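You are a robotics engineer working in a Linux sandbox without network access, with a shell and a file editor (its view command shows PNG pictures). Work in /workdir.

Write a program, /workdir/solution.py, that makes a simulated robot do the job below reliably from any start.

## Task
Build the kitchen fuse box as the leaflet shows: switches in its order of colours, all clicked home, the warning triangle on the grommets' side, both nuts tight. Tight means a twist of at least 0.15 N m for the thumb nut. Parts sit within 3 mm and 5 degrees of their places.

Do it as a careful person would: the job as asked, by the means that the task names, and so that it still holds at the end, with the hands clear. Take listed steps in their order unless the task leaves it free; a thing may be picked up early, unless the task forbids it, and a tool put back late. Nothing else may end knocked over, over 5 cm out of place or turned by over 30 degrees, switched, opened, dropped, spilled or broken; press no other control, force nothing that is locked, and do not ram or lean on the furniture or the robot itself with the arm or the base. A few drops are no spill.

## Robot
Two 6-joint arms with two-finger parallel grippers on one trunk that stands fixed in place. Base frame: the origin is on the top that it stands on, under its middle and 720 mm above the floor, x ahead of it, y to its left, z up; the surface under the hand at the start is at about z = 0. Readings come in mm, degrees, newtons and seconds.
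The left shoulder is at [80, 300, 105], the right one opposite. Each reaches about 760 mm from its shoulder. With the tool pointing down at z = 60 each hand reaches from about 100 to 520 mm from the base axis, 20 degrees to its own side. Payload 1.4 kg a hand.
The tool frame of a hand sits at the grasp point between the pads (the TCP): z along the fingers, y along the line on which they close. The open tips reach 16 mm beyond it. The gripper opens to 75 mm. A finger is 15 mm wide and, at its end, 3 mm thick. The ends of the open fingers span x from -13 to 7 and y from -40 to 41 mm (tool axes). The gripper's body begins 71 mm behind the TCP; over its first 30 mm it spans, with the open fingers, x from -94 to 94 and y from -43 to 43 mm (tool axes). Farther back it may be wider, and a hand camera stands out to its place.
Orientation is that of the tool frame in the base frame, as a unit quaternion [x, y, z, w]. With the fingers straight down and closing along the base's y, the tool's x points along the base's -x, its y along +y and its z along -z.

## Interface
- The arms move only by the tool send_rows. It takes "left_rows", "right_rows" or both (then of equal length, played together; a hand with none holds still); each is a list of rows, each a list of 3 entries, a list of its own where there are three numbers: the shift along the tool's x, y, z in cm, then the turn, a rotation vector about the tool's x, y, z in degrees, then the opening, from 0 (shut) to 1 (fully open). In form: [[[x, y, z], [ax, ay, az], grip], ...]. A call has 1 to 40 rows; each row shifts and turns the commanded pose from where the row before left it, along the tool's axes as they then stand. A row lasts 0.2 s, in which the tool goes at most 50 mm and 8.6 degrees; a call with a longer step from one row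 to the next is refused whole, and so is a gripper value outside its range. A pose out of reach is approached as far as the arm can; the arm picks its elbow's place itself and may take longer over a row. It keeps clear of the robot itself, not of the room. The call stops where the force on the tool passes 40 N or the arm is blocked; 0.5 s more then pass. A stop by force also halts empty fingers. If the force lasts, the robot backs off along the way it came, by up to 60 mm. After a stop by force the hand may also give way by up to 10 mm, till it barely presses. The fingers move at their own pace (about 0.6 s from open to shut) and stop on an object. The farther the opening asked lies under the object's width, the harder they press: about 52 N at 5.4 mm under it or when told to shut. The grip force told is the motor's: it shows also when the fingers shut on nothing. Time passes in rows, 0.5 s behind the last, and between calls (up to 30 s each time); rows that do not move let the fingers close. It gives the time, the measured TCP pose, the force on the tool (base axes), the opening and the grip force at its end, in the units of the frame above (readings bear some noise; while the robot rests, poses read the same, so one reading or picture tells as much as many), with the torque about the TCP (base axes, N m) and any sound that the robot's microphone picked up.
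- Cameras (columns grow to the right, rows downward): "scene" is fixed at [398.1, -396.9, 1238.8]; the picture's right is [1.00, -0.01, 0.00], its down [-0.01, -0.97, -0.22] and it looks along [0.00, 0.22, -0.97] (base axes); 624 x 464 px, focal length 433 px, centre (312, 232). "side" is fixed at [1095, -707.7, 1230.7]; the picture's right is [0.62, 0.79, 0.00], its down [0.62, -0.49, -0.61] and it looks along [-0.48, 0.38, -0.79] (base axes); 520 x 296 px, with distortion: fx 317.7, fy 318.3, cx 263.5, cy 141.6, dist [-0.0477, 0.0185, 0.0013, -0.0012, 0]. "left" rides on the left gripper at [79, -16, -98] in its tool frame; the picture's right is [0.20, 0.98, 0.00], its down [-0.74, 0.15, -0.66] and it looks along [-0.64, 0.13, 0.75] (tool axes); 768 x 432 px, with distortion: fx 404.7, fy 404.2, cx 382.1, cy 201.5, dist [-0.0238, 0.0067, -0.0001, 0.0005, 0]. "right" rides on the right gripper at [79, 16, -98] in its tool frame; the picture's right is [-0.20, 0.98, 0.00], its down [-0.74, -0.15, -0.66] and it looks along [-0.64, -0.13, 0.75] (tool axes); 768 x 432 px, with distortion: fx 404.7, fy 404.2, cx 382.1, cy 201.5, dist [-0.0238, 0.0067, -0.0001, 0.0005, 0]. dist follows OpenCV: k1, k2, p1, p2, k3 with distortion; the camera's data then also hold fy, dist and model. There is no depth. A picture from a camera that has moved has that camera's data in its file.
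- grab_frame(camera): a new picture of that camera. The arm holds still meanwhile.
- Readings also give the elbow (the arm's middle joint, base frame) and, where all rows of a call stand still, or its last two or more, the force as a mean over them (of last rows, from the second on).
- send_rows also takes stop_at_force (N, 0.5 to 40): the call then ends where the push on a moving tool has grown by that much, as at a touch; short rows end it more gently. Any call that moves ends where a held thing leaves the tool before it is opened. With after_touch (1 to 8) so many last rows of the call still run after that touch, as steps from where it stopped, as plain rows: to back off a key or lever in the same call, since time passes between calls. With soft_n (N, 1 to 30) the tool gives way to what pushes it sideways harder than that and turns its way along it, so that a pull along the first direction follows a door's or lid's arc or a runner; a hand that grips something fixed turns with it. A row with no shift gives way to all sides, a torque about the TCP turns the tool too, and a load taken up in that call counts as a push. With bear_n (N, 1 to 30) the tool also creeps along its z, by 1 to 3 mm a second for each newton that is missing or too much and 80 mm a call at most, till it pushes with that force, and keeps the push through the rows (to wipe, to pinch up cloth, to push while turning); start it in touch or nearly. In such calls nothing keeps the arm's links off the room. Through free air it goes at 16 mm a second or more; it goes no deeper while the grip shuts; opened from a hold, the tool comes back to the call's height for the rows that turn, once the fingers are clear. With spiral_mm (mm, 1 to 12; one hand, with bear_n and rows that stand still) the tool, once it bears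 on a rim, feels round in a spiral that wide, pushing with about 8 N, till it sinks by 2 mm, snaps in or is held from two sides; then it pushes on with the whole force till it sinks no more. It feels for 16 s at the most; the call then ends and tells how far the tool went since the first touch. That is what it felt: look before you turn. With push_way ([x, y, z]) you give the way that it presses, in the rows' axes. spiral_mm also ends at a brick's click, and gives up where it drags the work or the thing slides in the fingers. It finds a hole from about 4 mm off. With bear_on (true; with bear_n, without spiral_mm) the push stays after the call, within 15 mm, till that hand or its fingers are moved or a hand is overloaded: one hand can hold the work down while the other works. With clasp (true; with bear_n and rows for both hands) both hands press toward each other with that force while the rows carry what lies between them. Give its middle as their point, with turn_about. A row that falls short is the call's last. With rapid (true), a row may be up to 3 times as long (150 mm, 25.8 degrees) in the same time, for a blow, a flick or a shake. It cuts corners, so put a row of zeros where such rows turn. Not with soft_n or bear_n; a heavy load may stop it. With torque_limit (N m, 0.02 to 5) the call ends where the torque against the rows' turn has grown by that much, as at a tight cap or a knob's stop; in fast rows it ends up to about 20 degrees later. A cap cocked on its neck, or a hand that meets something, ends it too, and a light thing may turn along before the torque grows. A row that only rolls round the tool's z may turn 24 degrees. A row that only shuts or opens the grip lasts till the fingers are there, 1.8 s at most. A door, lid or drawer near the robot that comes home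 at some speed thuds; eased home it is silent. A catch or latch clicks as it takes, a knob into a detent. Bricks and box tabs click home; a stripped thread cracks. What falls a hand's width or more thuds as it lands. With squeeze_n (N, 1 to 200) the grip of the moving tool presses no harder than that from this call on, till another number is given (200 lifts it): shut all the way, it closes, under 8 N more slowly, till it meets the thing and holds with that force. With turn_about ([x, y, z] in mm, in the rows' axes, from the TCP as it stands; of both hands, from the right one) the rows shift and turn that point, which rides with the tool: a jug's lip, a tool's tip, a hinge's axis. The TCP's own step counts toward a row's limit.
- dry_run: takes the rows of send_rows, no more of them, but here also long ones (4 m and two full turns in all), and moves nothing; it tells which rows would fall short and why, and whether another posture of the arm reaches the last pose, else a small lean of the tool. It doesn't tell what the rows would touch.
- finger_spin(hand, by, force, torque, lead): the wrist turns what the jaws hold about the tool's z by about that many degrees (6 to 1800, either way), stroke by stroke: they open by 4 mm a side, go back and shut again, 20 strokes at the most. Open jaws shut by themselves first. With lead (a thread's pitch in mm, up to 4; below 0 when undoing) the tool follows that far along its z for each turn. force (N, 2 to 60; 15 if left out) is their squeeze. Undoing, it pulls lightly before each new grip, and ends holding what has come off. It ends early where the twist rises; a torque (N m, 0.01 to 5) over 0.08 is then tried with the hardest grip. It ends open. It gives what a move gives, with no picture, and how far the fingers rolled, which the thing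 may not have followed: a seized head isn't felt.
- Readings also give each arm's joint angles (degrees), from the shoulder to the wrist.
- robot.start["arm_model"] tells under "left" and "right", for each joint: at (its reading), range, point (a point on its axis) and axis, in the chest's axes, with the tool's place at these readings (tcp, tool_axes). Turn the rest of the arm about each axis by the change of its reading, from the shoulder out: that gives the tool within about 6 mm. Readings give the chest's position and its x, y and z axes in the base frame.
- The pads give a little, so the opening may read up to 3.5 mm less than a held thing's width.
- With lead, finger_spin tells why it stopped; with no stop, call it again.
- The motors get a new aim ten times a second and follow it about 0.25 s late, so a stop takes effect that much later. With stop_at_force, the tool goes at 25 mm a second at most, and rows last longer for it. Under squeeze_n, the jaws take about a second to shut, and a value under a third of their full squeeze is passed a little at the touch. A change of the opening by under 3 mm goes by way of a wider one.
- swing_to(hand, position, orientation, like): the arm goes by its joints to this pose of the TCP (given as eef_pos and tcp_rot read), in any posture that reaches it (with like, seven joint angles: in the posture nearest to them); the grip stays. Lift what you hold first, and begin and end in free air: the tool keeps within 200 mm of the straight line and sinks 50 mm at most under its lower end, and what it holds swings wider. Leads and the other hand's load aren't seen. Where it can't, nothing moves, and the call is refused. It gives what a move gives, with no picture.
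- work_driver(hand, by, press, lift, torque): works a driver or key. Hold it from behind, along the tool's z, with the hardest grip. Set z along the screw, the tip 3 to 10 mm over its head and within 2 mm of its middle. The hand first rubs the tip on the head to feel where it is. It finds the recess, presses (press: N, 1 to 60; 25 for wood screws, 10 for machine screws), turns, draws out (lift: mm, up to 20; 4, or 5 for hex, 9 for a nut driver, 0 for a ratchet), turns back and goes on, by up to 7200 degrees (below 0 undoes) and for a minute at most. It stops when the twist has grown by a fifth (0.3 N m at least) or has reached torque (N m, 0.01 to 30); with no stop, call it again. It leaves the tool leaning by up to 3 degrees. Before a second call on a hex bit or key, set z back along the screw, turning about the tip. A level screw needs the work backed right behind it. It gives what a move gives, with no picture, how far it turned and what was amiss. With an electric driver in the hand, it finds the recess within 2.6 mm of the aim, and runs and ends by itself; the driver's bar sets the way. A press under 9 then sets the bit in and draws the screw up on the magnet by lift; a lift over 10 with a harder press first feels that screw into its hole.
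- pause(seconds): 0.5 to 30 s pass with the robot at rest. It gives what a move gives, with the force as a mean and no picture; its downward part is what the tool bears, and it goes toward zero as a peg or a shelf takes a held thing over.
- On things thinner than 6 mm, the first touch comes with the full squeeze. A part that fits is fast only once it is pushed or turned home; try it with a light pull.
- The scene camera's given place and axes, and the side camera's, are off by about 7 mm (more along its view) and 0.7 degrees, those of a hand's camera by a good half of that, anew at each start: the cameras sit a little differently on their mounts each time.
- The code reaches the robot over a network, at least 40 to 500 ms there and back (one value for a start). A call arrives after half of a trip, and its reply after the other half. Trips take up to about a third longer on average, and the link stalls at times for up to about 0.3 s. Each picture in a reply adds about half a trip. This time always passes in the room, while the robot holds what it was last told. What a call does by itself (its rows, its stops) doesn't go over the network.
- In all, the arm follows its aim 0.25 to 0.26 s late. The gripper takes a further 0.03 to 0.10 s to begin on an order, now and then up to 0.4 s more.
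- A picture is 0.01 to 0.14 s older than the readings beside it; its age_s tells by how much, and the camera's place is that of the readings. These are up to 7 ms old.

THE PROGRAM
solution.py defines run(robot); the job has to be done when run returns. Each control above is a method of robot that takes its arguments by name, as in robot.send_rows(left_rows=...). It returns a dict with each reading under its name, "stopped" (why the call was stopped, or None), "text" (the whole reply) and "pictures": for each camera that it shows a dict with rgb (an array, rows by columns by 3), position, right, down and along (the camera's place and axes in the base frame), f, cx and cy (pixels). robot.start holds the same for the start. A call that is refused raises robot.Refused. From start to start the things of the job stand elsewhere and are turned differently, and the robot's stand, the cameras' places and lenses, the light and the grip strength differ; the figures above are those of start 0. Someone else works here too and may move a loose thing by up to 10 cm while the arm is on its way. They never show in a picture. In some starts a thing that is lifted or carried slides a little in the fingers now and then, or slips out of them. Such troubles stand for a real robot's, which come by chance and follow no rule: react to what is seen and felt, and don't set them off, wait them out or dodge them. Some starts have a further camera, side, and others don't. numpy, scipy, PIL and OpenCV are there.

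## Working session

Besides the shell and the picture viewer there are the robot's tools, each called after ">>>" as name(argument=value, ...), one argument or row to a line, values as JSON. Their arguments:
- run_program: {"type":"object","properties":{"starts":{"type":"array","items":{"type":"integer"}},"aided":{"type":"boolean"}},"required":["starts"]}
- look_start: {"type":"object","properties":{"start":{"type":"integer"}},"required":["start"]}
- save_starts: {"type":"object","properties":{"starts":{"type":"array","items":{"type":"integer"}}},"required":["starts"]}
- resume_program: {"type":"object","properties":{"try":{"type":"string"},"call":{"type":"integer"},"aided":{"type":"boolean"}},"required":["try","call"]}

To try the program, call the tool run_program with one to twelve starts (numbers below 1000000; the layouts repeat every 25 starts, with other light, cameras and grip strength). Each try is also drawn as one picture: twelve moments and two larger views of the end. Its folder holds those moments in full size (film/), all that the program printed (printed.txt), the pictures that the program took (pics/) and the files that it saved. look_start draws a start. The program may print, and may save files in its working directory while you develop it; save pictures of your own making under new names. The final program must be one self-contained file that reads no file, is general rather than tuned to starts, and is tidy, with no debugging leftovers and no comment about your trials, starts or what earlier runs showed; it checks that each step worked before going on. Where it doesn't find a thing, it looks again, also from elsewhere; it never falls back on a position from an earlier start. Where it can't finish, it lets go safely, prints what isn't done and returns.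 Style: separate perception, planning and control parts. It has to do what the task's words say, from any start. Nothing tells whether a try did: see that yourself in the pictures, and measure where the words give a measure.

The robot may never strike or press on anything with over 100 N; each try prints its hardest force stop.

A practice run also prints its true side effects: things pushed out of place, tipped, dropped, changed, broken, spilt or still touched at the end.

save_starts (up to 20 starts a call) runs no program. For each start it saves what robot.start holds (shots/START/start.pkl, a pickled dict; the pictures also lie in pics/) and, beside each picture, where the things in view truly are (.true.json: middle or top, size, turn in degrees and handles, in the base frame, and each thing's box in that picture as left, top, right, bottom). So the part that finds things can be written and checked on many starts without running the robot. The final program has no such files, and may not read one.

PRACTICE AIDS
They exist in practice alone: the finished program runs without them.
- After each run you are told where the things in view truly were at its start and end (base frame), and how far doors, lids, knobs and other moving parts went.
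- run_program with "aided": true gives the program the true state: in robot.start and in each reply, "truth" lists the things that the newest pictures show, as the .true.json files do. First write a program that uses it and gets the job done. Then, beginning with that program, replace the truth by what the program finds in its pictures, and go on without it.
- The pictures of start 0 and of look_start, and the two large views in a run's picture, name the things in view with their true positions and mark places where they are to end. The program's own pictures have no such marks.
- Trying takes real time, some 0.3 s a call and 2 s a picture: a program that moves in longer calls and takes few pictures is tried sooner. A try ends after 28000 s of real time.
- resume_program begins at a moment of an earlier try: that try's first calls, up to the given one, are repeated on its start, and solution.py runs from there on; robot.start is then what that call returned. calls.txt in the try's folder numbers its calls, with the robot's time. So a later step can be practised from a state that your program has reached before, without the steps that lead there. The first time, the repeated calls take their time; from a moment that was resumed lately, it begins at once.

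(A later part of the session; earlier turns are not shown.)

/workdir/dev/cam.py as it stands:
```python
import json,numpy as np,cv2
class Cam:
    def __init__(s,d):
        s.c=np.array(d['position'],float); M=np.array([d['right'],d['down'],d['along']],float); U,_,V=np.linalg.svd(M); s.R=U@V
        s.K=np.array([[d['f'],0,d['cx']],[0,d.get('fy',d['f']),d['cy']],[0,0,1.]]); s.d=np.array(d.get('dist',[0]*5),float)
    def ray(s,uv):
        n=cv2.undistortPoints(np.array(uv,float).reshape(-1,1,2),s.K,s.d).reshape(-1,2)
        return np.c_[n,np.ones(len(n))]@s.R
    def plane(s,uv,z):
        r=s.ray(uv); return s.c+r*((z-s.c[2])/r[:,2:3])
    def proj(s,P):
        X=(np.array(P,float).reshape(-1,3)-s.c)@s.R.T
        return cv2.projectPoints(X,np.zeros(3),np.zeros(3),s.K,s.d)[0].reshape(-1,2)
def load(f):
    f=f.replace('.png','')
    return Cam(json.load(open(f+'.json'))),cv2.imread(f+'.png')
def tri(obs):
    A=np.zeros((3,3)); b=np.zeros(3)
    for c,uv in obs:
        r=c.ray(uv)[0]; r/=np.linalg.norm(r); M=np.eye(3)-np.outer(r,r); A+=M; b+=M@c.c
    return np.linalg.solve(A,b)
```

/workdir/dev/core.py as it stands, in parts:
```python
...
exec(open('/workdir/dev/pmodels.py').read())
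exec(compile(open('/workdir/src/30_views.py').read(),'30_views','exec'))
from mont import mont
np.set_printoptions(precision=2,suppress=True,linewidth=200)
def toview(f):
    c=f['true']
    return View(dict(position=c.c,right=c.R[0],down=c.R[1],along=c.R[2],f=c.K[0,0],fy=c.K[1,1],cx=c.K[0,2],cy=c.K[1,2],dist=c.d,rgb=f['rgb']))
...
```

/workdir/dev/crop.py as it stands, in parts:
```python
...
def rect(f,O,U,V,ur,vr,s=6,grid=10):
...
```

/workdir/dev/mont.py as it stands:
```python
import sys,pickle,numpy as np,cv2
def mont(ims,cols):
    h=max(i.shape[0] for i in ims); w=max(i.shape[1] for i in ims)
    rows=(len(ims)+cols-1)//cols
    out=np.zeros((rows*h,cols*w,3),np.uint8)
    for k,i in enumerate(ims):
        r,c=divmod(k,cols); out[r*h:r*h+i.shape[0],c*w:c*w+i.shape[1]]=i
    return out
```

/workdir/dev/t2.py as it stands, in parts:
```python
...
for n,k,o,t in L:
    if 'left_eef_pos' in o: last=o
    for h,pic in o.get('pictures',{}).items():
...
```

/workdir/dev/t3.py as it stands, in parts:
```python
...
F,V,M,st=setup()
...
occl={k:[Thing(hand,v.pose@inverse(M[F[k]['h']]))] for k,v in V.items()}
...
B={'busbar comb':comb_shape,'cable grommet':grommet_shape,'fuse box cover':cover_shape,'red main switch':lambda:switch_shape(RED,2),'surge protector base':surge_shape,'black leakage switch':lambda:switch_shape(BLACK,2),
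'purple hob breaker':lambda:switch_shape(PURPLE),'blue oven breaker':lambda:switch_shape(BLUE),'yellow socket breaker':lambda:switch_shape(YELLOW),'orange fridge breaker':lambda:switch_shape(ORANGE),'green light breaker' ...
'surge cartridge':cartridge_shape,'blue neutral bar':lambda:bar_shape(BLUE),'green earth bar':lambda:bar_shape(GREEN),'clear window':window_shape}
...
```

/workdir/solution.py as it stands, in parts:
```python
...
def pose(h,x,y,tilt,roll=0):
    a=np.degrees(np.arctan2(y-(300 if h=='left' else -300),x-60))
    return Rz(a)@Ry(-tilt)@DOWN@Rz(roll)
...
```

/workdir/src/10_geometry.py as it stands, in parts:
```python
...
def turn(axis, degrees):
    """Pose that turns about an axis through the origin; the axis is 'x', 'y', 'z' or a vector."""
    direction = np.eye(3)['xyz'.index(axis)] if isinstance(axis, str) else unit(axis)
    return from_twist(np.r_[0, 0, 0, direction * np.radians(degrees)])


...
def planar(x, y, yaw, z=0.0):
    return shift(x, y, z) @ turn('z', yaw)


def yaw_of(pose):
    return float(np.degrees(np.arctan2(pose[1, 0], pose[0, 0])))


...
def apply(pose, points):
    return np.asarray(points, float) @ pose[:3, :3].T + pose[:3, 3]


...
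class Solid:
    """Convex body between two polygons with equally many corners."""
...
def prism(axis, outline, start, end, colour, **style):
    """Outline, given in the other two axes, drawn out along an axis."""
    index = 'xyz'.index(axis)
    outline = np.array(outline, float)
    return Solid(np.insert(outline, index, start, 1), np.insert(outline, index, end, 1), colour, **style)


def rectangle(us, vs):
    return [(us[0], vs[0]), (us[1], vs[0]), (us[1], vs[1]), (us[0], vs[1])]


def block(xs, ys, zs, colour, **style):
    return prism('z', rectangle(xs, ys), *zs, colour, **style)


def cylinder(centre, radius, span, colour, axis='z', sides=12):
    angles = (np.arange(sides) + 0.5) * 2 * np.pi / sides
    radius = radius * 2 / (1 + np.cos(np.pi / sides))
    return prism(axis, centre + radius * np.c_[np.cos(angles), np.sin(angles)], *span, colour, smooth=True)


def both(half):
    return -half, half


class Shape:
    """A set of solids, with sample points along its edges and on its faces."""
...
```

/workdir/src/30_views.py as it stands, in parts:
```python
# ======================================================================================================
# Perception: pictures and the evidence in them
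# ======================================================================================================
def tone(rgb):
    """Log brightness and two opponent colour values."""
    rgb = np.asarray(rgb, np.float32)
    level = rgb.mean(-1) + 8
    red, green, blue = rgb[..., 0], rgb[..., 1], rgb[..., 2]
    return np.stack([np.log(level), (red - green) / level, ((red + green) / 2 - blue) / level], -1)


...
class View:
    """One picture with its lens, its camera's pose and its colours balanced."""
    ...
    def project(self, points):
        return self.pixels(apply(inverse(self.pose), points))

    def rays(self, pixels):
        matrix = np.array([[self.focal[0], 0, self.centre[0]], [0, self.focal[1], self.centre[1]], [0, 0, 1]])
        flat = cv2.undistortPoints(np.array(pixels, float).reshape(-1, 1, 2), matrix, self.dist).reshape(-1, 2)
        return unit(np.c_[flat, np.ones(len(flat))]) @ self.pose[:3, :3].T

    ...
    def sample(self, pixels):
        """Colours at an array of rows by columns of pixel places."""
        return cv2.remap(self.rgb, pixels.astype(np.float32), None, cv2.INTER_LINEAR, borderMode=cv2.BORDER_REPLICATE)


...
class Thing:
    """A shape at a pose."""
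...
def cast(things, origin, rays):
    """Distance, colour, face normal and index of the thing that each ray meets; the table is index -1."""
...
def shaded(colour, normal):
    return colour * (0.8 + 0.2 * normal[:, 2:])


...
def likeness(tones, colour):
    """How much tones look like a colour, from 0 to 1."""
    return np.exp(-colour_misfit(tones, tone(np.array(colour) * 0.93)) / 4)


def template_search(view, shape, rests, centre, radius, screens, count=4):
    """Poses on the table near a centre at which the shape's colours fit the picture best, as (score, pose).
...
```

View /workdir/view/a.png

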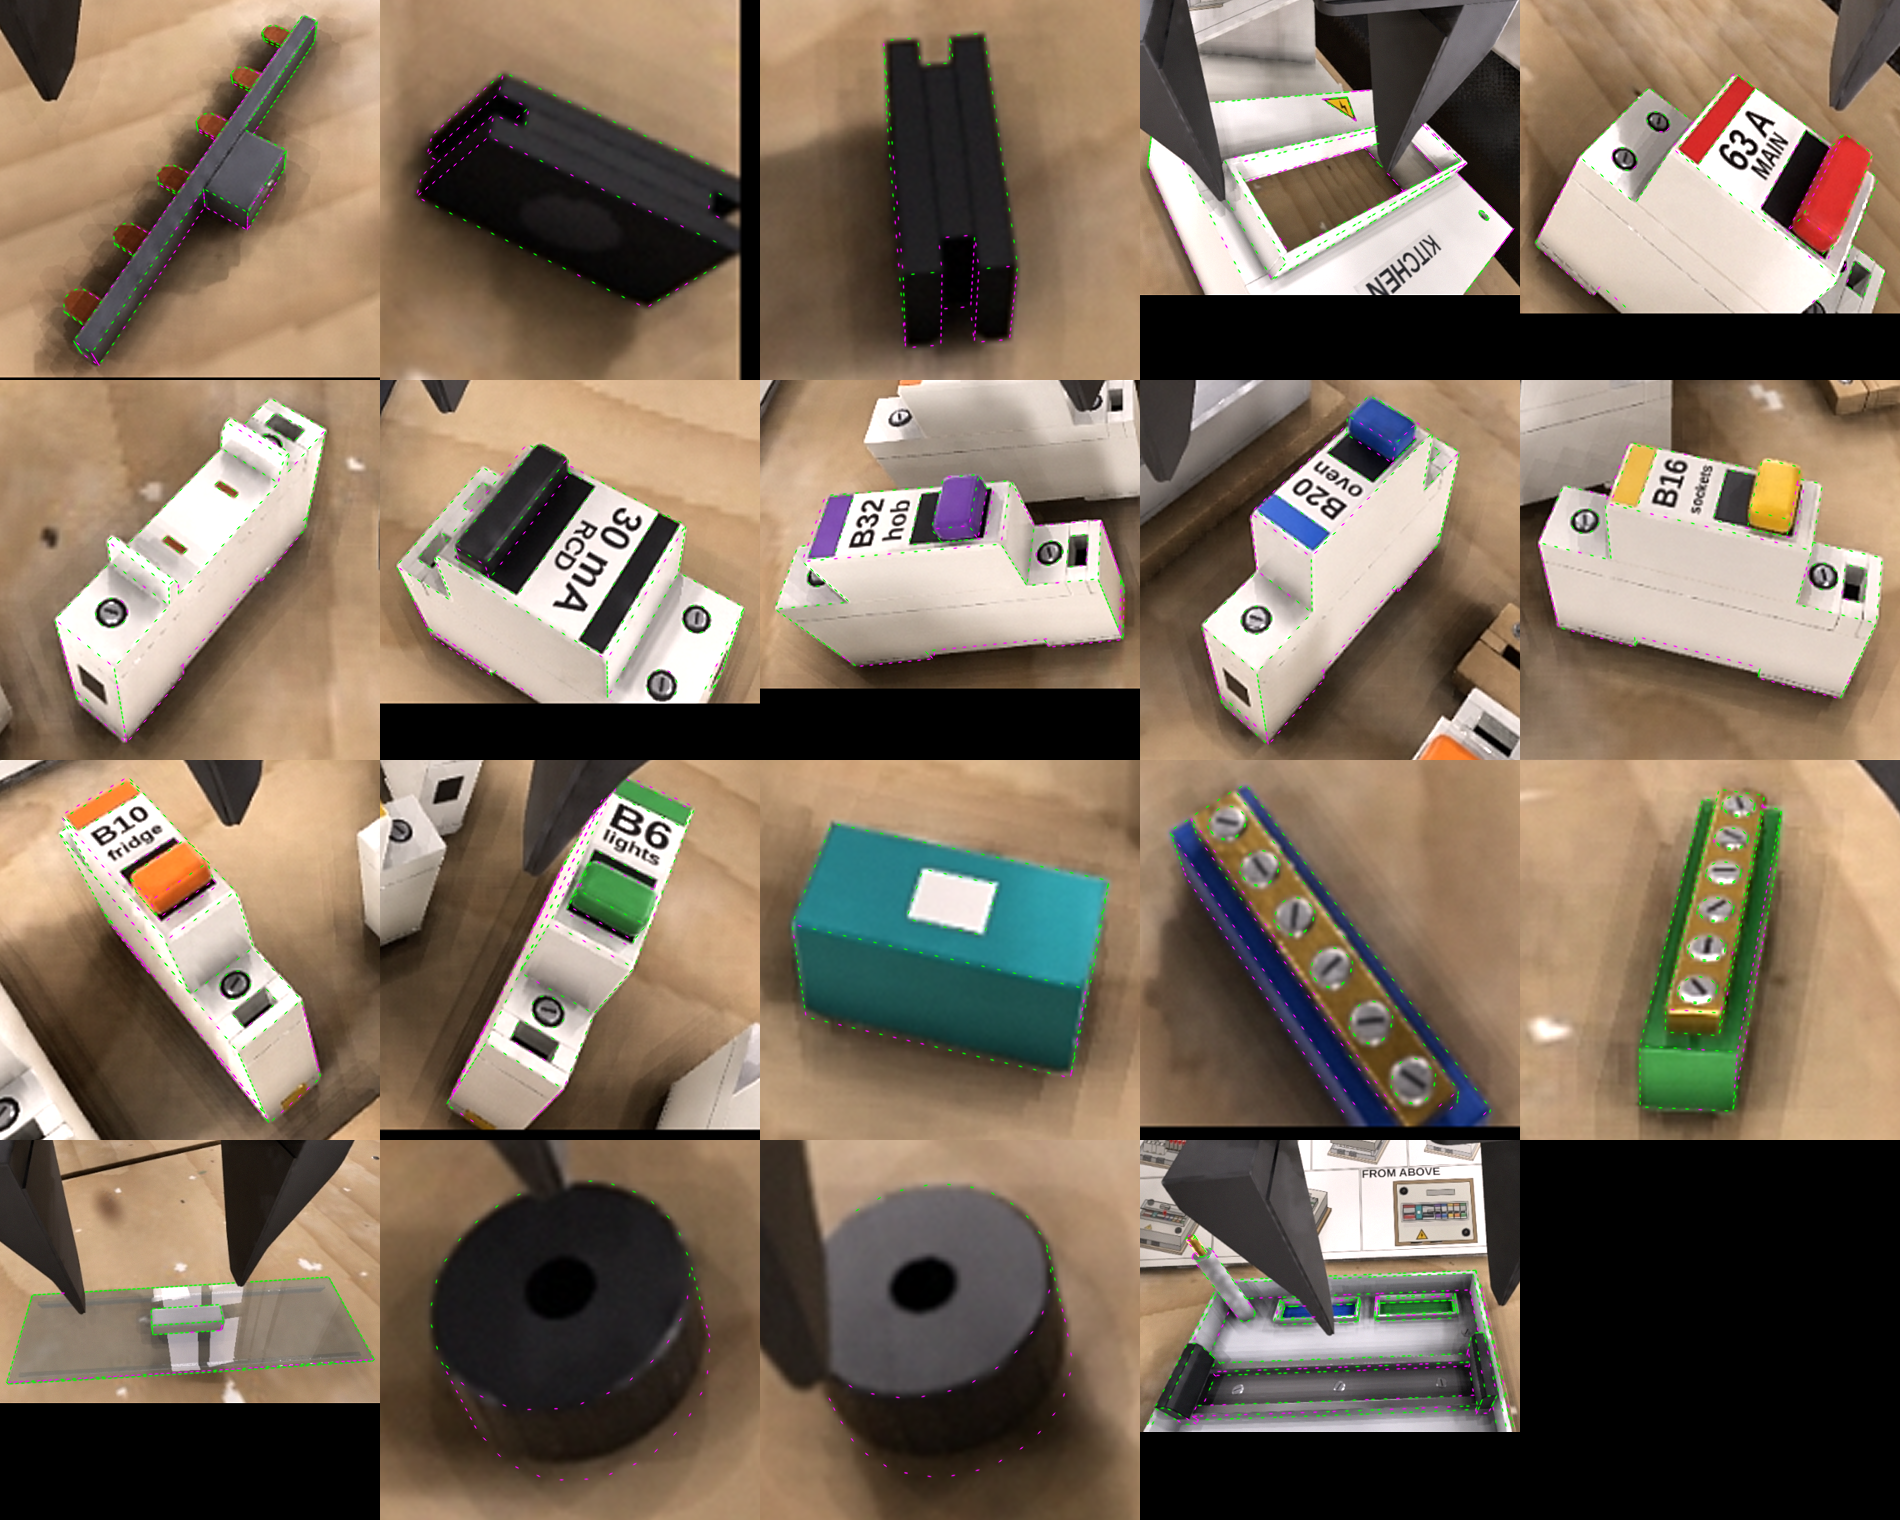

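```bash
cd /workdir/dev && cat > t5.py <<'EOF'
from t3 import *
P,C=pickle.load(open('fit1.pkl','rb')); init=pickle.load(open('init.pkl','rb'))
for k in V: V[k].pose=C[k]
T=[Thing((base_shape if n=='box' else B.get(init[n][0],nut_shape))(),P[n],n) for n in P]
acc={}
for k,v in V.items():
    g=np.stack(np.meshgrid(np.arange(2,766,4),np.arange(2,430,4)),-1); r=v.rays(g.reshape(-1,2))
    d,c,n,o=cast(T+occl[k],v.pose[:3,3],r); rgb=v.rgb[g[...,1],g[...,0]].reshape(-1,3)
    key=(c@[1,300,90000]+o*1e8+(n[:,2]>.7)*.5).reshape(g.shape[:2]); ok=(cv2.erode(key,np.ones((2,2)))==cv2.dilate(key,np.ones((2,2)))).ravel()&(d<330)&(o>=0)
    for u in np.unique(key.ravel()[ok]):
        m=ok&(key.ravel()==u)
        if m.sum()>=3:
            i=np.flatnonzero(m)[0]; nm=(T+occl[k])[o[i]].name; nm='brk' if 'breaker' in nm or 'switch' in nm or 'protector' in nm else nm[:9].rstrip('0123456789')
            acc.setdefault((nm,tuple(int(x) for x in c[i]),bool(n[i,2]>.7)),[]).append(np.median(rgb[m],0))
for k in sorted(acc):
    a=np.array(acc[k])
    if len(a)>3: print(k,len(a),np.median(a,0).astype(int),tone(a).std(0))
from crop import rect
ims=[]
for k in (56,83,82):
    f=dict(F[k]); ims.append(rect(f,(0,0,14),(0,-1,0),(1,0,0),(-170,-20),(250,325),4))
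cv2.imwrite('../view/a.png',mont(ims,3))
EOF
python3 t5.py
```

```text
('', (48, 48, 50), False) 83 [64 58 55] [0.18 0.02 0.04]
('blue neut', (25, 70, 170), False) 8 [ 34  57 124] [0.19 0.09 0.13]
('blue neut', (25, 70, 170), True) 5 [15 30 77] [0.13 0.05 0.12]
('blue neut', (185, 150, 70), True) 6 [118  89  48] [0.43 0.09 0.14]
('blue neut', (190, 190, 190), True) 5 [114 109 112] [0.21 0.01 0.01]
('box', (25, 70, 170), True) 17 [ 25  60 146] [0.13 0.05 0.09]
('box', (40, 130, 50), True) 15 [42 99 47] [0.11 0.09 0.03]
('box', (48, 48, 50), False) 25 [24 26 28] [0.29 0.04 0.04]
('box', (48, 48, 50), True) 24 [53 51 52] [0.23 0.04 0.05]
('box', (105, 105, 110), False) 10 [56 55 59] [0.28 0.01 0.03]
('box', (105, 105, 110), True) 24 [108 104 105] [0.34 0.01 0.01]
('box', (185, 150, 70), False) 18 [130  94  37] [0.22 0.04 0.07]
('box', (185, 185, 192), False) 30 [142 138 140] [0.1  0.02 0.04]
('box', (185, 185, 192), True) 26 [190 185 191] [0.19 0.01 0.02]
('box', (190, 155, 120), False) 15 [102  78  54] [0.16 0.03 0.03]
('box', (190, 155, 120), True) 24 [127 104  82] [0.23 0.02 0.03]
('brk', (25, 70, 170), False) 10 [ 43  78 162] [0.21 0.04 0.09]
('brk', (25, 70, 170), True) 14 [ 65 107 209] [0.12 0.1  0.2 ]
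('brk', (40, 130, 50), False) 10 [ 60 125  62] [0.17 0.05 0.03]
('brk', (40, 130, 50), True) 12 [ 99 178 105] [0.12 0.14 0.06]
('brk', (48, 48, 50), False) 4 [32 28 28] [0.26 0.03 0.04]
('brk', (48, 48, 50), True) 46 [48 43 42] [0.49 0.1  0.07]
('brk', (105, 105, 110), True) 61 [103  96  94] [0.26 0.02 0.04]
('brk', (110, 55, 160), False) 13 [ 94  51 134] [0.11 0.02 0.03]
('brk', (110, 55, 160), True) 15 [130  78 184] [0.16 0.07 0.11]
('brk', (190, 35, 35), False) 6 [167  32  28] [0.09 0.08 0.04]
('brk', (190, 35, 35), True) 6 [226  65  60] [0.09 0.17 0.09]
('brk', (215, 210, 205), False) 138 [221 206 195] [0.15 0.02 0.03]
('brk', (215, 210, 205), True) 114 [244 232 229] [0.13 0.01 0.02]
('brk', (235, 185, 30), False) 12 [225 164  34] [0.13 0.02 0.03]
('brk', (235, 185, 30), True) 14 [263 204  65] [0.08 0.03 0.11]
('brk', (240, 130, 60), False) 12 [221 105  36] [0.14 0.09 0.08]
('brk', (240, 130, 60), True) 13 [266 140  55] [0.16 0.17 0.2 ]
('busbar co', (85, 85, 95), False) 16 [51 47 48] [0.26 0.04 0.05]
('busbar co', (85, 85, 95), True) 15 [92 90 98] [0.14 0.01 0.02]
('busbar co', (180, 85, 45), True) 14 [114  56  28] [0.3  0.14 0.11]
('cable gro', (48, 48, 50), False) 14 [16 13 12] [0.24 0.04 0.04]
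('cable gro', (48, 48, 50), True) 15 [38 35 37] [0.16 0.04 0.03]
('clear win', (150, 140, 125), True) 20 [143 127 110] [0.22 0.02 0.05]
('clear win', (185, 185, 192), False) 12 [135 123 117] [0.14 0.02 0.03]
('clear win', (185, 185, 192), True) 11 [194 188 191] [0.11 0.01 0.01]
('fuse box ', (105, 105, 110), True) 4 [104  95  86] [0.23 0.03 0.04]
('fuse box ', (215, 210, 205), False) 17 [208 191 181] [0.16 0.01 0.03]
('fuse box ', (215, 210, 205), True) 12 [234 224 223] [0.13 0.01 0.02]
('green ear', (40, 130, 50), False) 8 [37 83 29] [0.22 0.08 0.06]
('nut', (48, 48, 50), False) 19 [23 16 12] [0.26 0.03 0.03]
('nut', (48, 48, 50), True) 18 [60 57 59] [0.46 0.01 0.02]
('surge car', (25, 140, 145), False) 21 [31 89 84] [0.2  0.1  0.08]
('surge car', (25, 140, 145), True) 19 [ 65 171 182] [0.11 0.08 0.05]
('surge car', (215, 210, 205), True) 10 [286 273 271] [0.06 0.01 0.01]
```

View /workdir/view/a.png

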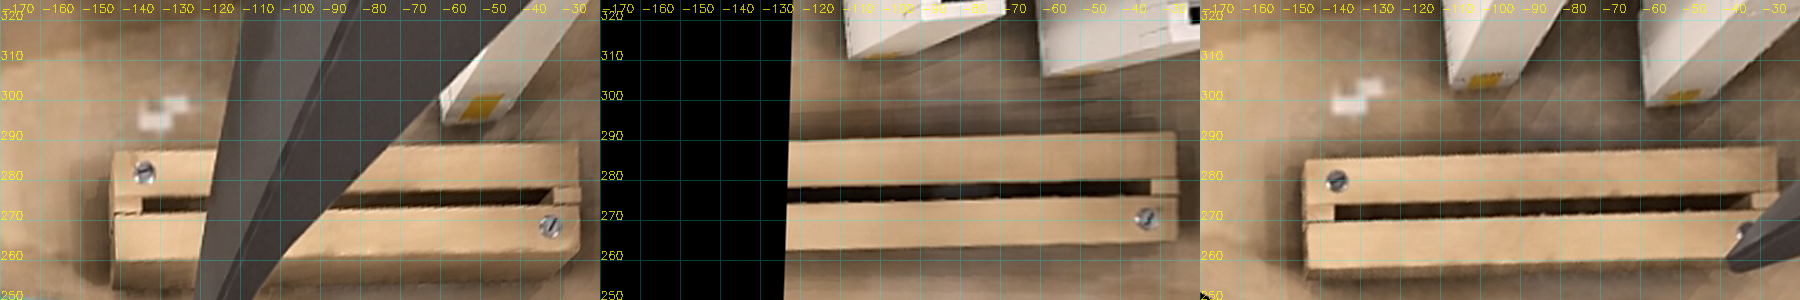

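```bash
cd /workdir/src && cat > 20_models.py <<'EOF'

# ======================================================================================================
# Models of the parts and of the hand
#
# A part's origin is the middle of its underside. In the box's frame x runs along the rail, from the
# main switch to the last breaker, and y points from the grommets to the bars.
# ======================================================================================================

WOOD = (190, 155, 120)
DARK_WOOD = (135, 108, 84)
WHITE = (250, 240, 236)
GREY = (190, 186, 191)
STEEL = (105, 102, 104)
SLATE = (88, 86, 94)
BLACK = (48, 46, 47)
PITCH_BLACK = (12, 11, 11)
GLASS = (143, 127, 110)
BRASS = (160, 118, 50)
COPPER = (135, 66, 33)
TEAL = (55, 155, 162)
RED = (215, 48, 42)
ORANGE = (262, 132, 50)
YELLOW = (262, 200, 55)
GREEN = (85, 165, 88)
DEEP_GREEN = (45, 105, 45)
BLUE = (60, 103, 205)
DEEP_BLUE = (28, 60, 145)
PURPLE = (126, 73, 180)

FLOOR = 15.0
WALL_TOP = 36.0
POCKETS = ((-25.0, 64.0), (55.0, 64.0))
NOTCHES = ((-55.0, -83.5), (0.0, -83.5))
STUDS = ((-85.0, 64.0), (85.0, -64.0))
STUD_TOP = 99.0
SHOULDER = 48.0
NOSE_TOP = 72.5
SOCKET_Y = -35.1
COVER_TOP = 51.0
COLLAR_TOP = 67.5
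NUT_HEIGHT = 15.0


def decal(xs, ys, height, colour):
    return block(xs, ys, (height, height + 0.1), colour)


def base_shape():
    span = (FLOOR, WALL_TOP)
    solids = [block(both(113), both(94.5), (0, 12), DARK_WOOD), block(both(105), both(85), (12, FLOOR), GREY),
              block(both(105), (82, 85), span, GREY), block(both(90.5), both(11.8), (FLOOR, FLOOR + 1), STEEL)]
    cuts = [-105] + [x + side for x, _ in NOTCHES for side in both(12.6)] + [105]
    solids += [block(cuts[i:i + 2], (-85, -82), span, GREY) for i in (0, 2, 4)]
    for side in (-1, 1):
        stop = [(side * x, z) for x, z in ((90.5, FLOOR), (98.3, FLOOR), (98.3, 45), (92.2, 45), (90.5, 40))]
        solids += [block((side * 102, side * 105), both(85), span, GREY), prism('y', stop, *both(21), BLACK),
                   block(both(90.5), (side * 11.8, side * 18), (FLOOR, 22.2), STEEL)]
    for centre in STUDS:
        solids += [cylinder(centre, 6.1, (FLOOR, 85), GREY), cylinder(centre, 2.6, (85, STUD_TOP), BRASS, sides=8)]
    for (x, y), colour in zip(POCKETS, (DEEP_BLUE, DEEP_GREEN)):
        solids.append(decal((x - 30.7, x + 30.7), (y - 7.8, y + 7.8), FLOOR, colour))
        for side in (-1, 1):
            solids += [block((x - 32.7, x + 32.7), (y + side * 7.8, y + side * 9.8), (FLOOR, 21), GREY),
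                       block((x + side * 30.7, x + side * 32.7), (y - 7.8, y + 7.8), (FLOOR, 21), GREY)]
    return Shape(solids, 4)


def module_body(poles):
    xs = both(9 * poles - 0.3)
    solids = [block(xs, both(41), (6, SHOULDER), WHITE), block(xs, (-41, -18), (0, 6), WHITE), block(xs, (18, 41), (0, 6), WHITE)]
    for x in 18 * (np.arange(poles) - (poles - 1) / 2):
        solids += [cylinder((x, y), 3.6, (SHOULDER, SHOULDER + 0.1), SLATE, sides=8) for y in (-27.6, 32.1)]
        solids.append(decal((x - 4.5, x + 4.5), (SOCKET_Y - 2.6, SOCKET_Y + 2.6), SHOULDER, STEEL))
    return solids


def switch_shape(colour, poles=1):
    half = 9 * poles - 0.3
    return Shape(module_body(poles) + [
        block(both(half), both(22.5), (SHOULDER, NOSE_TOP), WHITE),
        decal(both(half - 0.5), (15.5, 21.4), NOSE_TOP, colour),
        decal(both(half - 1.8), (-18.7, -1), NOSE_TOP, BLACK),
        block(both(half - 1.8), (-17, -8.5), (NOSE_TOP, 79.5), colour)])


def surge_base_shape():
    solids = module_body(1)
    for side in (-1, 1):
        clip = [(side * y, z) for y, z in ((19.5, SHOULDER), (22.7, SHOULDER), (22.7, 57), (21, 57), (19.5, 53.5))]
        solids += [prism('x', clip, *both(8.7), WHITE), decal(both(3), (side * 9, side * 11), SHOULDER, COPPER)]
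    return Shape(solids)


def cartridge_shape():
    return Shape([block(both(8.5), both(19), (0, 24), TEAL), decal(both(4.1), both(5.1), 24, WHITE)], 2)


def bar_shape(colour):
    screws = [cylinder((9 * (i - 2.5), 0), 2.8, (22.2, 22.3), GREY, sides=8) for i in range(6)]
    return Shape([block(both(30), both(7), (0, 16), colour), block(both(27), both(3.9), (16, 22.2), BRASS)] + screws, 2)


def grommet_shape():
    cheeks = [block(both(15.9), (side * 2.05, side * 6.45), (0, 20.3), BLACK) for side in (-1, 1)]
    return Shape(cheeks + [block(both(11.8), both(2.05), (0, 20.3), BLACK)], 2)


def comb_shape():
    tooth = np.array([(-3, 8.8), (3, 8.8), (3, 1.8), (1.1, 0), (-1.1, 0), (-3, 1.8)])
    teeth = [prism('y', tooth + (18 * (i - 2.5), 0), *both(0.7), COPPER) for i in range(6)]
    return Shape([block(both(52.7), both(4.6), (8.8, 13.5), SLATE), block(both(9.8), both(4.8), (13.5, 25.6), SLATE)] + teeth, 2)


def cover_shape():
    top, inner = (COVER_TOP - 2, COVER_TOP), (90.2, 23.8)
    solids = [prism('z', [(-58, -78), (-25.5, -78), (-41.8, -49)], COVER_TOP, COVER_TOP + 0.1, YELLOW)]
    solids += [cylinder(centre, 4, (COVER_TOP, COVER_TOP + 0.1), STEEL) for centre in STUDS]
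    for side in (-1, 1):
        solids += [block(both(104.8), (side * inner[1], side * 85), top, WHITE),
                   block((side * inner[0], side * 104.8), both(inner[1]), top, WHITE),
                   block(both(104.8), (side * 82.5, side * 85), (0, top[0]), WHITE),
                   block((side * 102.3, side * 104.8), both(85), (0, top[0]), WHITE),
                   block(both(93.6), (side * inner[1], side * 27.2), (COVER_TOP, COLLAR_TOP), WHITE),
                   block((side * inner[0], side * 93.6), both(inner[1]), (COVER_TOP, COLLAR_TOP), WHITE)]
    return Shape(solids, 4)


def nut_shape():
    return Shape([cylinder((0, 0), 12.1, (0, NUT_HEIGHT), BLACK, sides=20),
                  cylinder((0, 0), 3.1, (NUT_HEIGHT, NUT_HEIGHT + 0.1), PITCH_BLACK)], 2)


def window_shape():
    return Shape([block(both(94.6), both(27.1), (4.5, 6.7), GLASS), block(both(19.2), both(5.1), (6.7, 17.5), GREY)])


def holder_shape():
    return Shape([block(both(59), both(14), (0, 12), WOOD), decal(both(52), both(2), 12, PITCH_BLACK)])


@functools.lru_cache(maxsize=200)
def hand_shape(opening):
    """Fingers and gripper body in the tool's frame, the pads this far apart."""
    # A finger's section: z, its back edge's x, and its inner and outer face's distance from the pad.
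    sections = [(16, -5.7, -0.2, 2.1), (6, -15, -0.2, 4.2), (-6.5, -25.9, 0.3, 5.7), (-47.7, -63.5, 3.1, 22.7), (-66, -82, 3, 26)]
    solids = [block((-94, 8), both(opening / 2 + 36), (-100, -63), BLACK, sharp=False)]
    for side in (-1, 1):
        rings = [[(x, side * (opening / 2 + y), z) for x, y in rectangle((back, 5.5), (inner, outer))]
                 for z, back, inner, outer in sections]
        solids += [Solid(a, b, BLACK, sharp=a[0][2] > -40) for a, b in zip(rings, rings[1:])]
    return Shape(solids)
EOF
python3 - <<'EOF'
s=open('/workdir/src/30_views.py').read()
s=s.replace("    return colour * (0.8 + 0.2 * normal[:, 2:])","    return colour * ([0.78, 0.75, 0.72] + np.abs(normal[:, 2:]) * [0.22, 0.25, 0.28])")
s=s.replace("tone(np.array(colour) * 0.93)","tone(np.array(colour) * [0.9, 0.88, 0.87])")
open('/workdir/src/30_views.py','w').write(s)
EOF
cd ../dev && cat > env.py <<'EOF'
import sys,pickle,json,time,glob,os
sys.path.insert(0,'/workdir/dev')
for _f in sorted(glob.glob('/workdir/src/[0-9]*.py')): exec(compile(open(_f).read(),_f,'exec'))
from mont import mont
np.set_printoptions(precision=2,suppress=True,linewidth=200)
_s=open('/workdir/dev/core.py').read(); exec(_s[_s.index('def toview'):])
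def start(s): return pickle.load(open(f'/workdir/shots/{s}/start.pkl','rb'))
def truth(s): return json.load(open(f'/workdir/shots/{s}/pics/000_scene.true.json'))['things']
EOF
cat > t6.py <<'EOF'
from env import *
sh=base_shape(); ims=[]; out={}
for s in range(25):
    st=start(s); v=View(st['pictures']['scene'])
    r=max((template_search(v,sh,[turn('z',a) for a in range(-110,-68,4)],np.array([350.,y]),130,[])[0] for y in(-200,0,200)),key=lambda r:r[0])
    b=r[1]; out[s]=b; print(s,round(r[0],2),b[:2,3].round(),round(yaw_of(b)),v.pose[:3,3],np.round(st['left_eef_pos']))
    X,Y=np.meshgrid(np.arange(-1000,560,3.3),np.arange(480,-400,-3.3))
    P=apply(planar(*b[:2,3],-90),np.stack([X,Y,0*X],-1)); im=np.clip(v.sample(v.project(P)),0,255).astype(np.uint8)[:,:,::-1].copy()
    cv2.putText(im,str(s),(5,20),0,0.7,(0,255,255),2); ims.append(im)
pickle.dump(out,open('boxes.pkl','wb'))
cv2.imwrite('../view/a.png',mont(ims[:24],4))
EOF
python3 t6.py
```

```text
0 0.52 [ 322. -193.] -94 [ 398.1 -396.9 1238.8] [398. 292. 117.]
1 0.58 [ 329. -172.] -86 [-238.1 -323.5 1466.9] [398. 292. 116.]
2 0.73 [ 343. -179.] -90 [  -6.7  -90.4 1240. ] [399. 293. 119.]
3 0.71 [329. 214.] -90 [ 620.1  275.7 1223.3] [191. 632. 108.]
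4 0.71 [ 350. -101.] -90 [ 632.3 -226.7 1139.4] [397. 292. 116.]
5 0.54 [ 279. -172.] -90 [ 154.5 -417.7 1572.9] [399. 293. 117.]
6 0.59 [ 322. -127.] -90 [ 459.2 -412.3 1156.4] [401. 292. 115.]
7 0.64 [ 336. -179.] -90 [ 720.  -108.7 1218.6] [401. 292. 115.]
8 0.72 [308. 221.] -90 [ 756.7  353.2 1173.5] [188. 628. 109.]
9 0.63 [ 350. -193.] -90 [ -76.5 -214.4 1112.7] [398. 291. 115.]
10 0.61 [ 329. -186.] -90 [  61.1 -208.4 1604.8] [399. 293. 114.]
11 0.73 [329. 129.] -90 [ 755.1  127.6 1171.5] [187. 628. 108.]
12 0.74 [343.   7.] -90 [ 466.9  235.6 1249.3] [399. 293. 116.]
13 0.56 [ 322. -179.] -94 [ 376.4 -296.7 1265.3] [398. 292. 106.]
14 0.73 [329. 200.] -90 [ 608.5  212.7 1159.8] [186. 628. 109.]
15 0.52 [ 343. -165.] -90 [ 297.  -359.8 1582.5] [400. 292. 115.]
16 0.74 [329. 221.] -90 [ 719.9  308.4 1108.7] [189. 630. 108.]
17 0.74 [336.  21.] -90 [ 429.2 -375.6 1552.9] [399. 292. 116.]
18 0.74 [315. 120.] -90 [ 712.3  167.  1186.1] [188. 628. 109.]
19 0.73 [322. 214.] -90 [ 683.4   -4.1 1202. ] [187. 630. 109.]
20 0.72 [258. 172.] -90 [  85.1  382.7 1521.8] [190. 632. 111.]
21 0.73 [329. 108.] -90 [ 288.7  480.8 1233.4] [188. 631. 109.]
22 0.67 [ 357. -179.] -90 [ 230.   -96.3 1277.2] [400. 292. 115.]
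23 0.63 [ 343. -179.] -90 [ 829.1 -154.5 1500.4] [400. 292. 115.]
24 0.69 [272. -71.] -90 [ 380.6 -327.5 1621.3] [399. 293. 116.]
```

View /workdir/view/a.png

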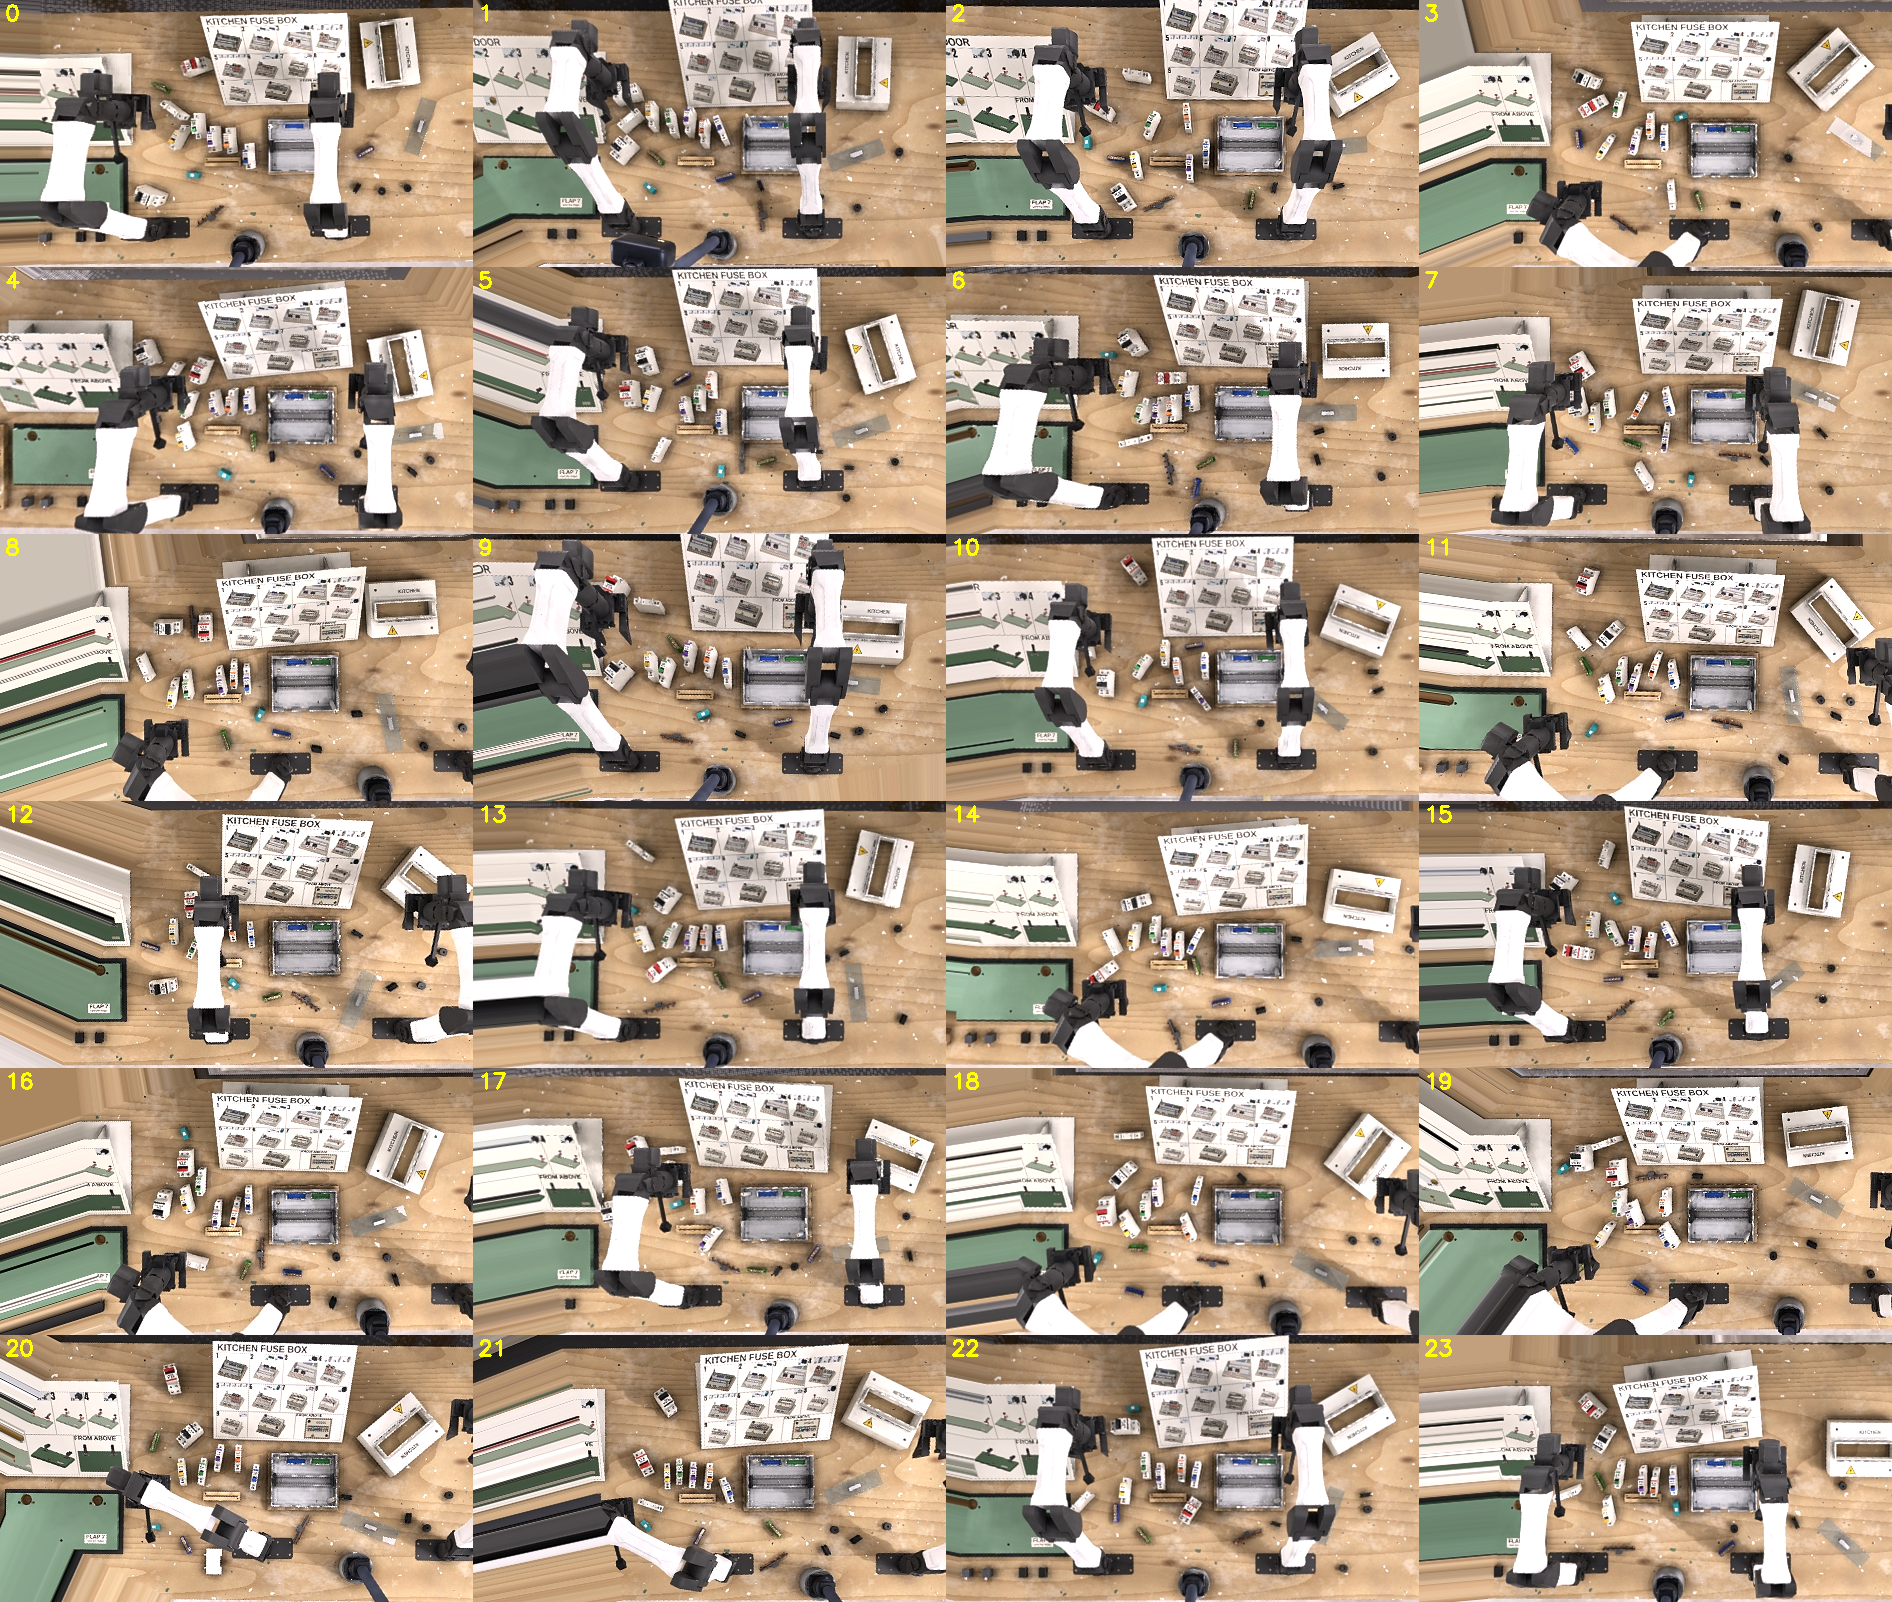

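```bash
cd /workdir/dev
python3 -c "
from env import *
for s in (0,3):
    st=start(s); print(st['arm_model']['right']); print(st['chest position'],st['chest axes'])
print({k:v for k,v in st['pictures']['right'].items() if k!='rgb'})
print([k for k in st])
print(st['text'][:1500])
"
```

```text
{'at': [0.64, 25.35, 0.0, 73.99, 80.86, 88.86, 0.9], 'range': [[-148.0, 173.0], [-88.0, 118.0], [0.0, 0.0], [2.0, 175.0], [-88.0, 88.0], [2.0, 178.0], [-118.0, 118.0]], 'point': [[60.0, -300.0, -40.9], [80.0, -299.8, 0.0], [80.0, -299.8, 0.0], [193.0, -298.5, 238.6], [444.5, -295.7, 258.0], [483.7, -295.3, 183.9], [444.1, -295.0, 148.7]], 'axis': [[0.0, 0.0, 1.0], [-0.0111, 0.9999, 0.0], [0.0, 0.0, 0.0], [-0.0111, 0.9999, 0.0], [-0.0111, 0.9999, 0.0], [-0.9999, -0.0111, 0.0037], [-0.0039, 0.0198, -0.9998]], 'slides': [False, False, False, False, False, False, False], 'tcp': [399.6, -292.2, 17.9], 'tool_axes': [[-1.0, 0.0046, 0.004], [0.0047, 0.9998, 0.0198], [-0.0039, 0.0198, -0.9998]]}
[0.1, -0.1, 105.0] [[1.0, 0.0, 0.0], [0.0, 1.0, 0.0], [0.0, 0.0, 1.0]]
{'at': [0.56, 25.5, 0.0, 73.74, 81.04, 89.1, 1.14], 'range': [[-148.0, 173.0], [-88.0, 118.0], [0.0, 0.0], [2.0, 175.0], [-88.0, 88.0], [2.0, 178.0], [-118.0, 118.0]], 'point': [[60.0, -300.0, -40.9], [80.0, -299.8, 0.0], [80.0, -299.8, 0.0], [193.7, -298.7, 238.3], [445.1, -296.2, 258.2], [484.2, -295.8, 184.0], [444.6, -295.7, 148.9]], 'axis': [[0.0, 0.0, 1.0], [-0.0098, 1.0, 0.0], [0.0, 0.0, 0.0], [-0.0098, 1.0, 0.0], [-0.0098, 1.0, 0.0], [-0.9999, -0.0098, 0.0049], [-0.0051, 0.0157, -0.9999]], 'slides': [False, False, False, False, False, False, False], 'tcp': [399.9, -293.2, 18.1], 'tool_axes': [[-0.9999, 0.0101, 0.0052], [0.0101, 0.9998, 0.0157], [-0.0051, 0.0157, -0.9999]]}
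[0.0, 0.0, 105.1] [[1.0, 0.0, 0.0], [0.0, 1.0, 0.0], [0.0, 0.0, 1.0]]
{'position': array([ 322.6, -278.7,  221.8]), 'right': array([0.21, 0.98, 0.01]), 'down': array([ 0.74, -0.17,  0.65]), 'along': array([ 0.64, -0.13, -0.76]), 'f': 404.7, 'cx': 382.1, 'cy': 201.5, 'fy': 404.2, 'dist': array([-0.02,  0.01, -0.  ,  0.  ,  0.  ]), 'model': 'radial', 'age_s': 0.11}
['stopped', 'text', 't', 'left_eef_pos', 'left_tcp_rot', 'left_contact_force', 'left_moment', 'left_grip_width', 'left_grasp_force', 'left_joint angles', 'left_elbow', 'right_eef_pos', 'right_tcp_rot', 'right_contact_force', 'right_moment', 'right_grip_width', 'right_grasp_force', 'right_joint angles', 'right_elbow', 'chest position', 'chest axes', 'pictures', 'arm_model']
t: 0.0
left_eef_pos: [190.7, 631.7, 108.4]
left_tcp_rot: [-0.01, 1.0, 0.003, 0.003]
left_contact_force: [0.2, 0.9, 0.8]
left_moment: [-0.01, -0.01, -0.02]
left_grip_width: 75.2
left_grasp_force: 0.1
left_joint angles: [-62.4, 22.6, 0.0, 81.1, 75.9, 89.8, -61.2]
left_elbow: [115.2, 404.6, 348.1]
right_eef_pos: [399.8, -293.3, 123.1]
right_tcp_rot: [0.005, 1.0, 0.008, -0.003]
right_contact_force: [-0.2, -0.5, -0.5]
right_moment: [0.02, 0.0, 0.03]
right_grip_width: 74.9
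right_grasp_force: 0.1
right_joint angles: [0.6, 25.5, 0.0, 73.7, 81.0, 89.1, 1.1]
right_elbow: [193.9, -298.4, 345.3]
chest position: [0.0, 0.0, 105.1]
chest axes: [[1.0, 0.0, 0.0], [0.0, 1.0, 0.0], [0.0, 0.0, 1.0]]
```

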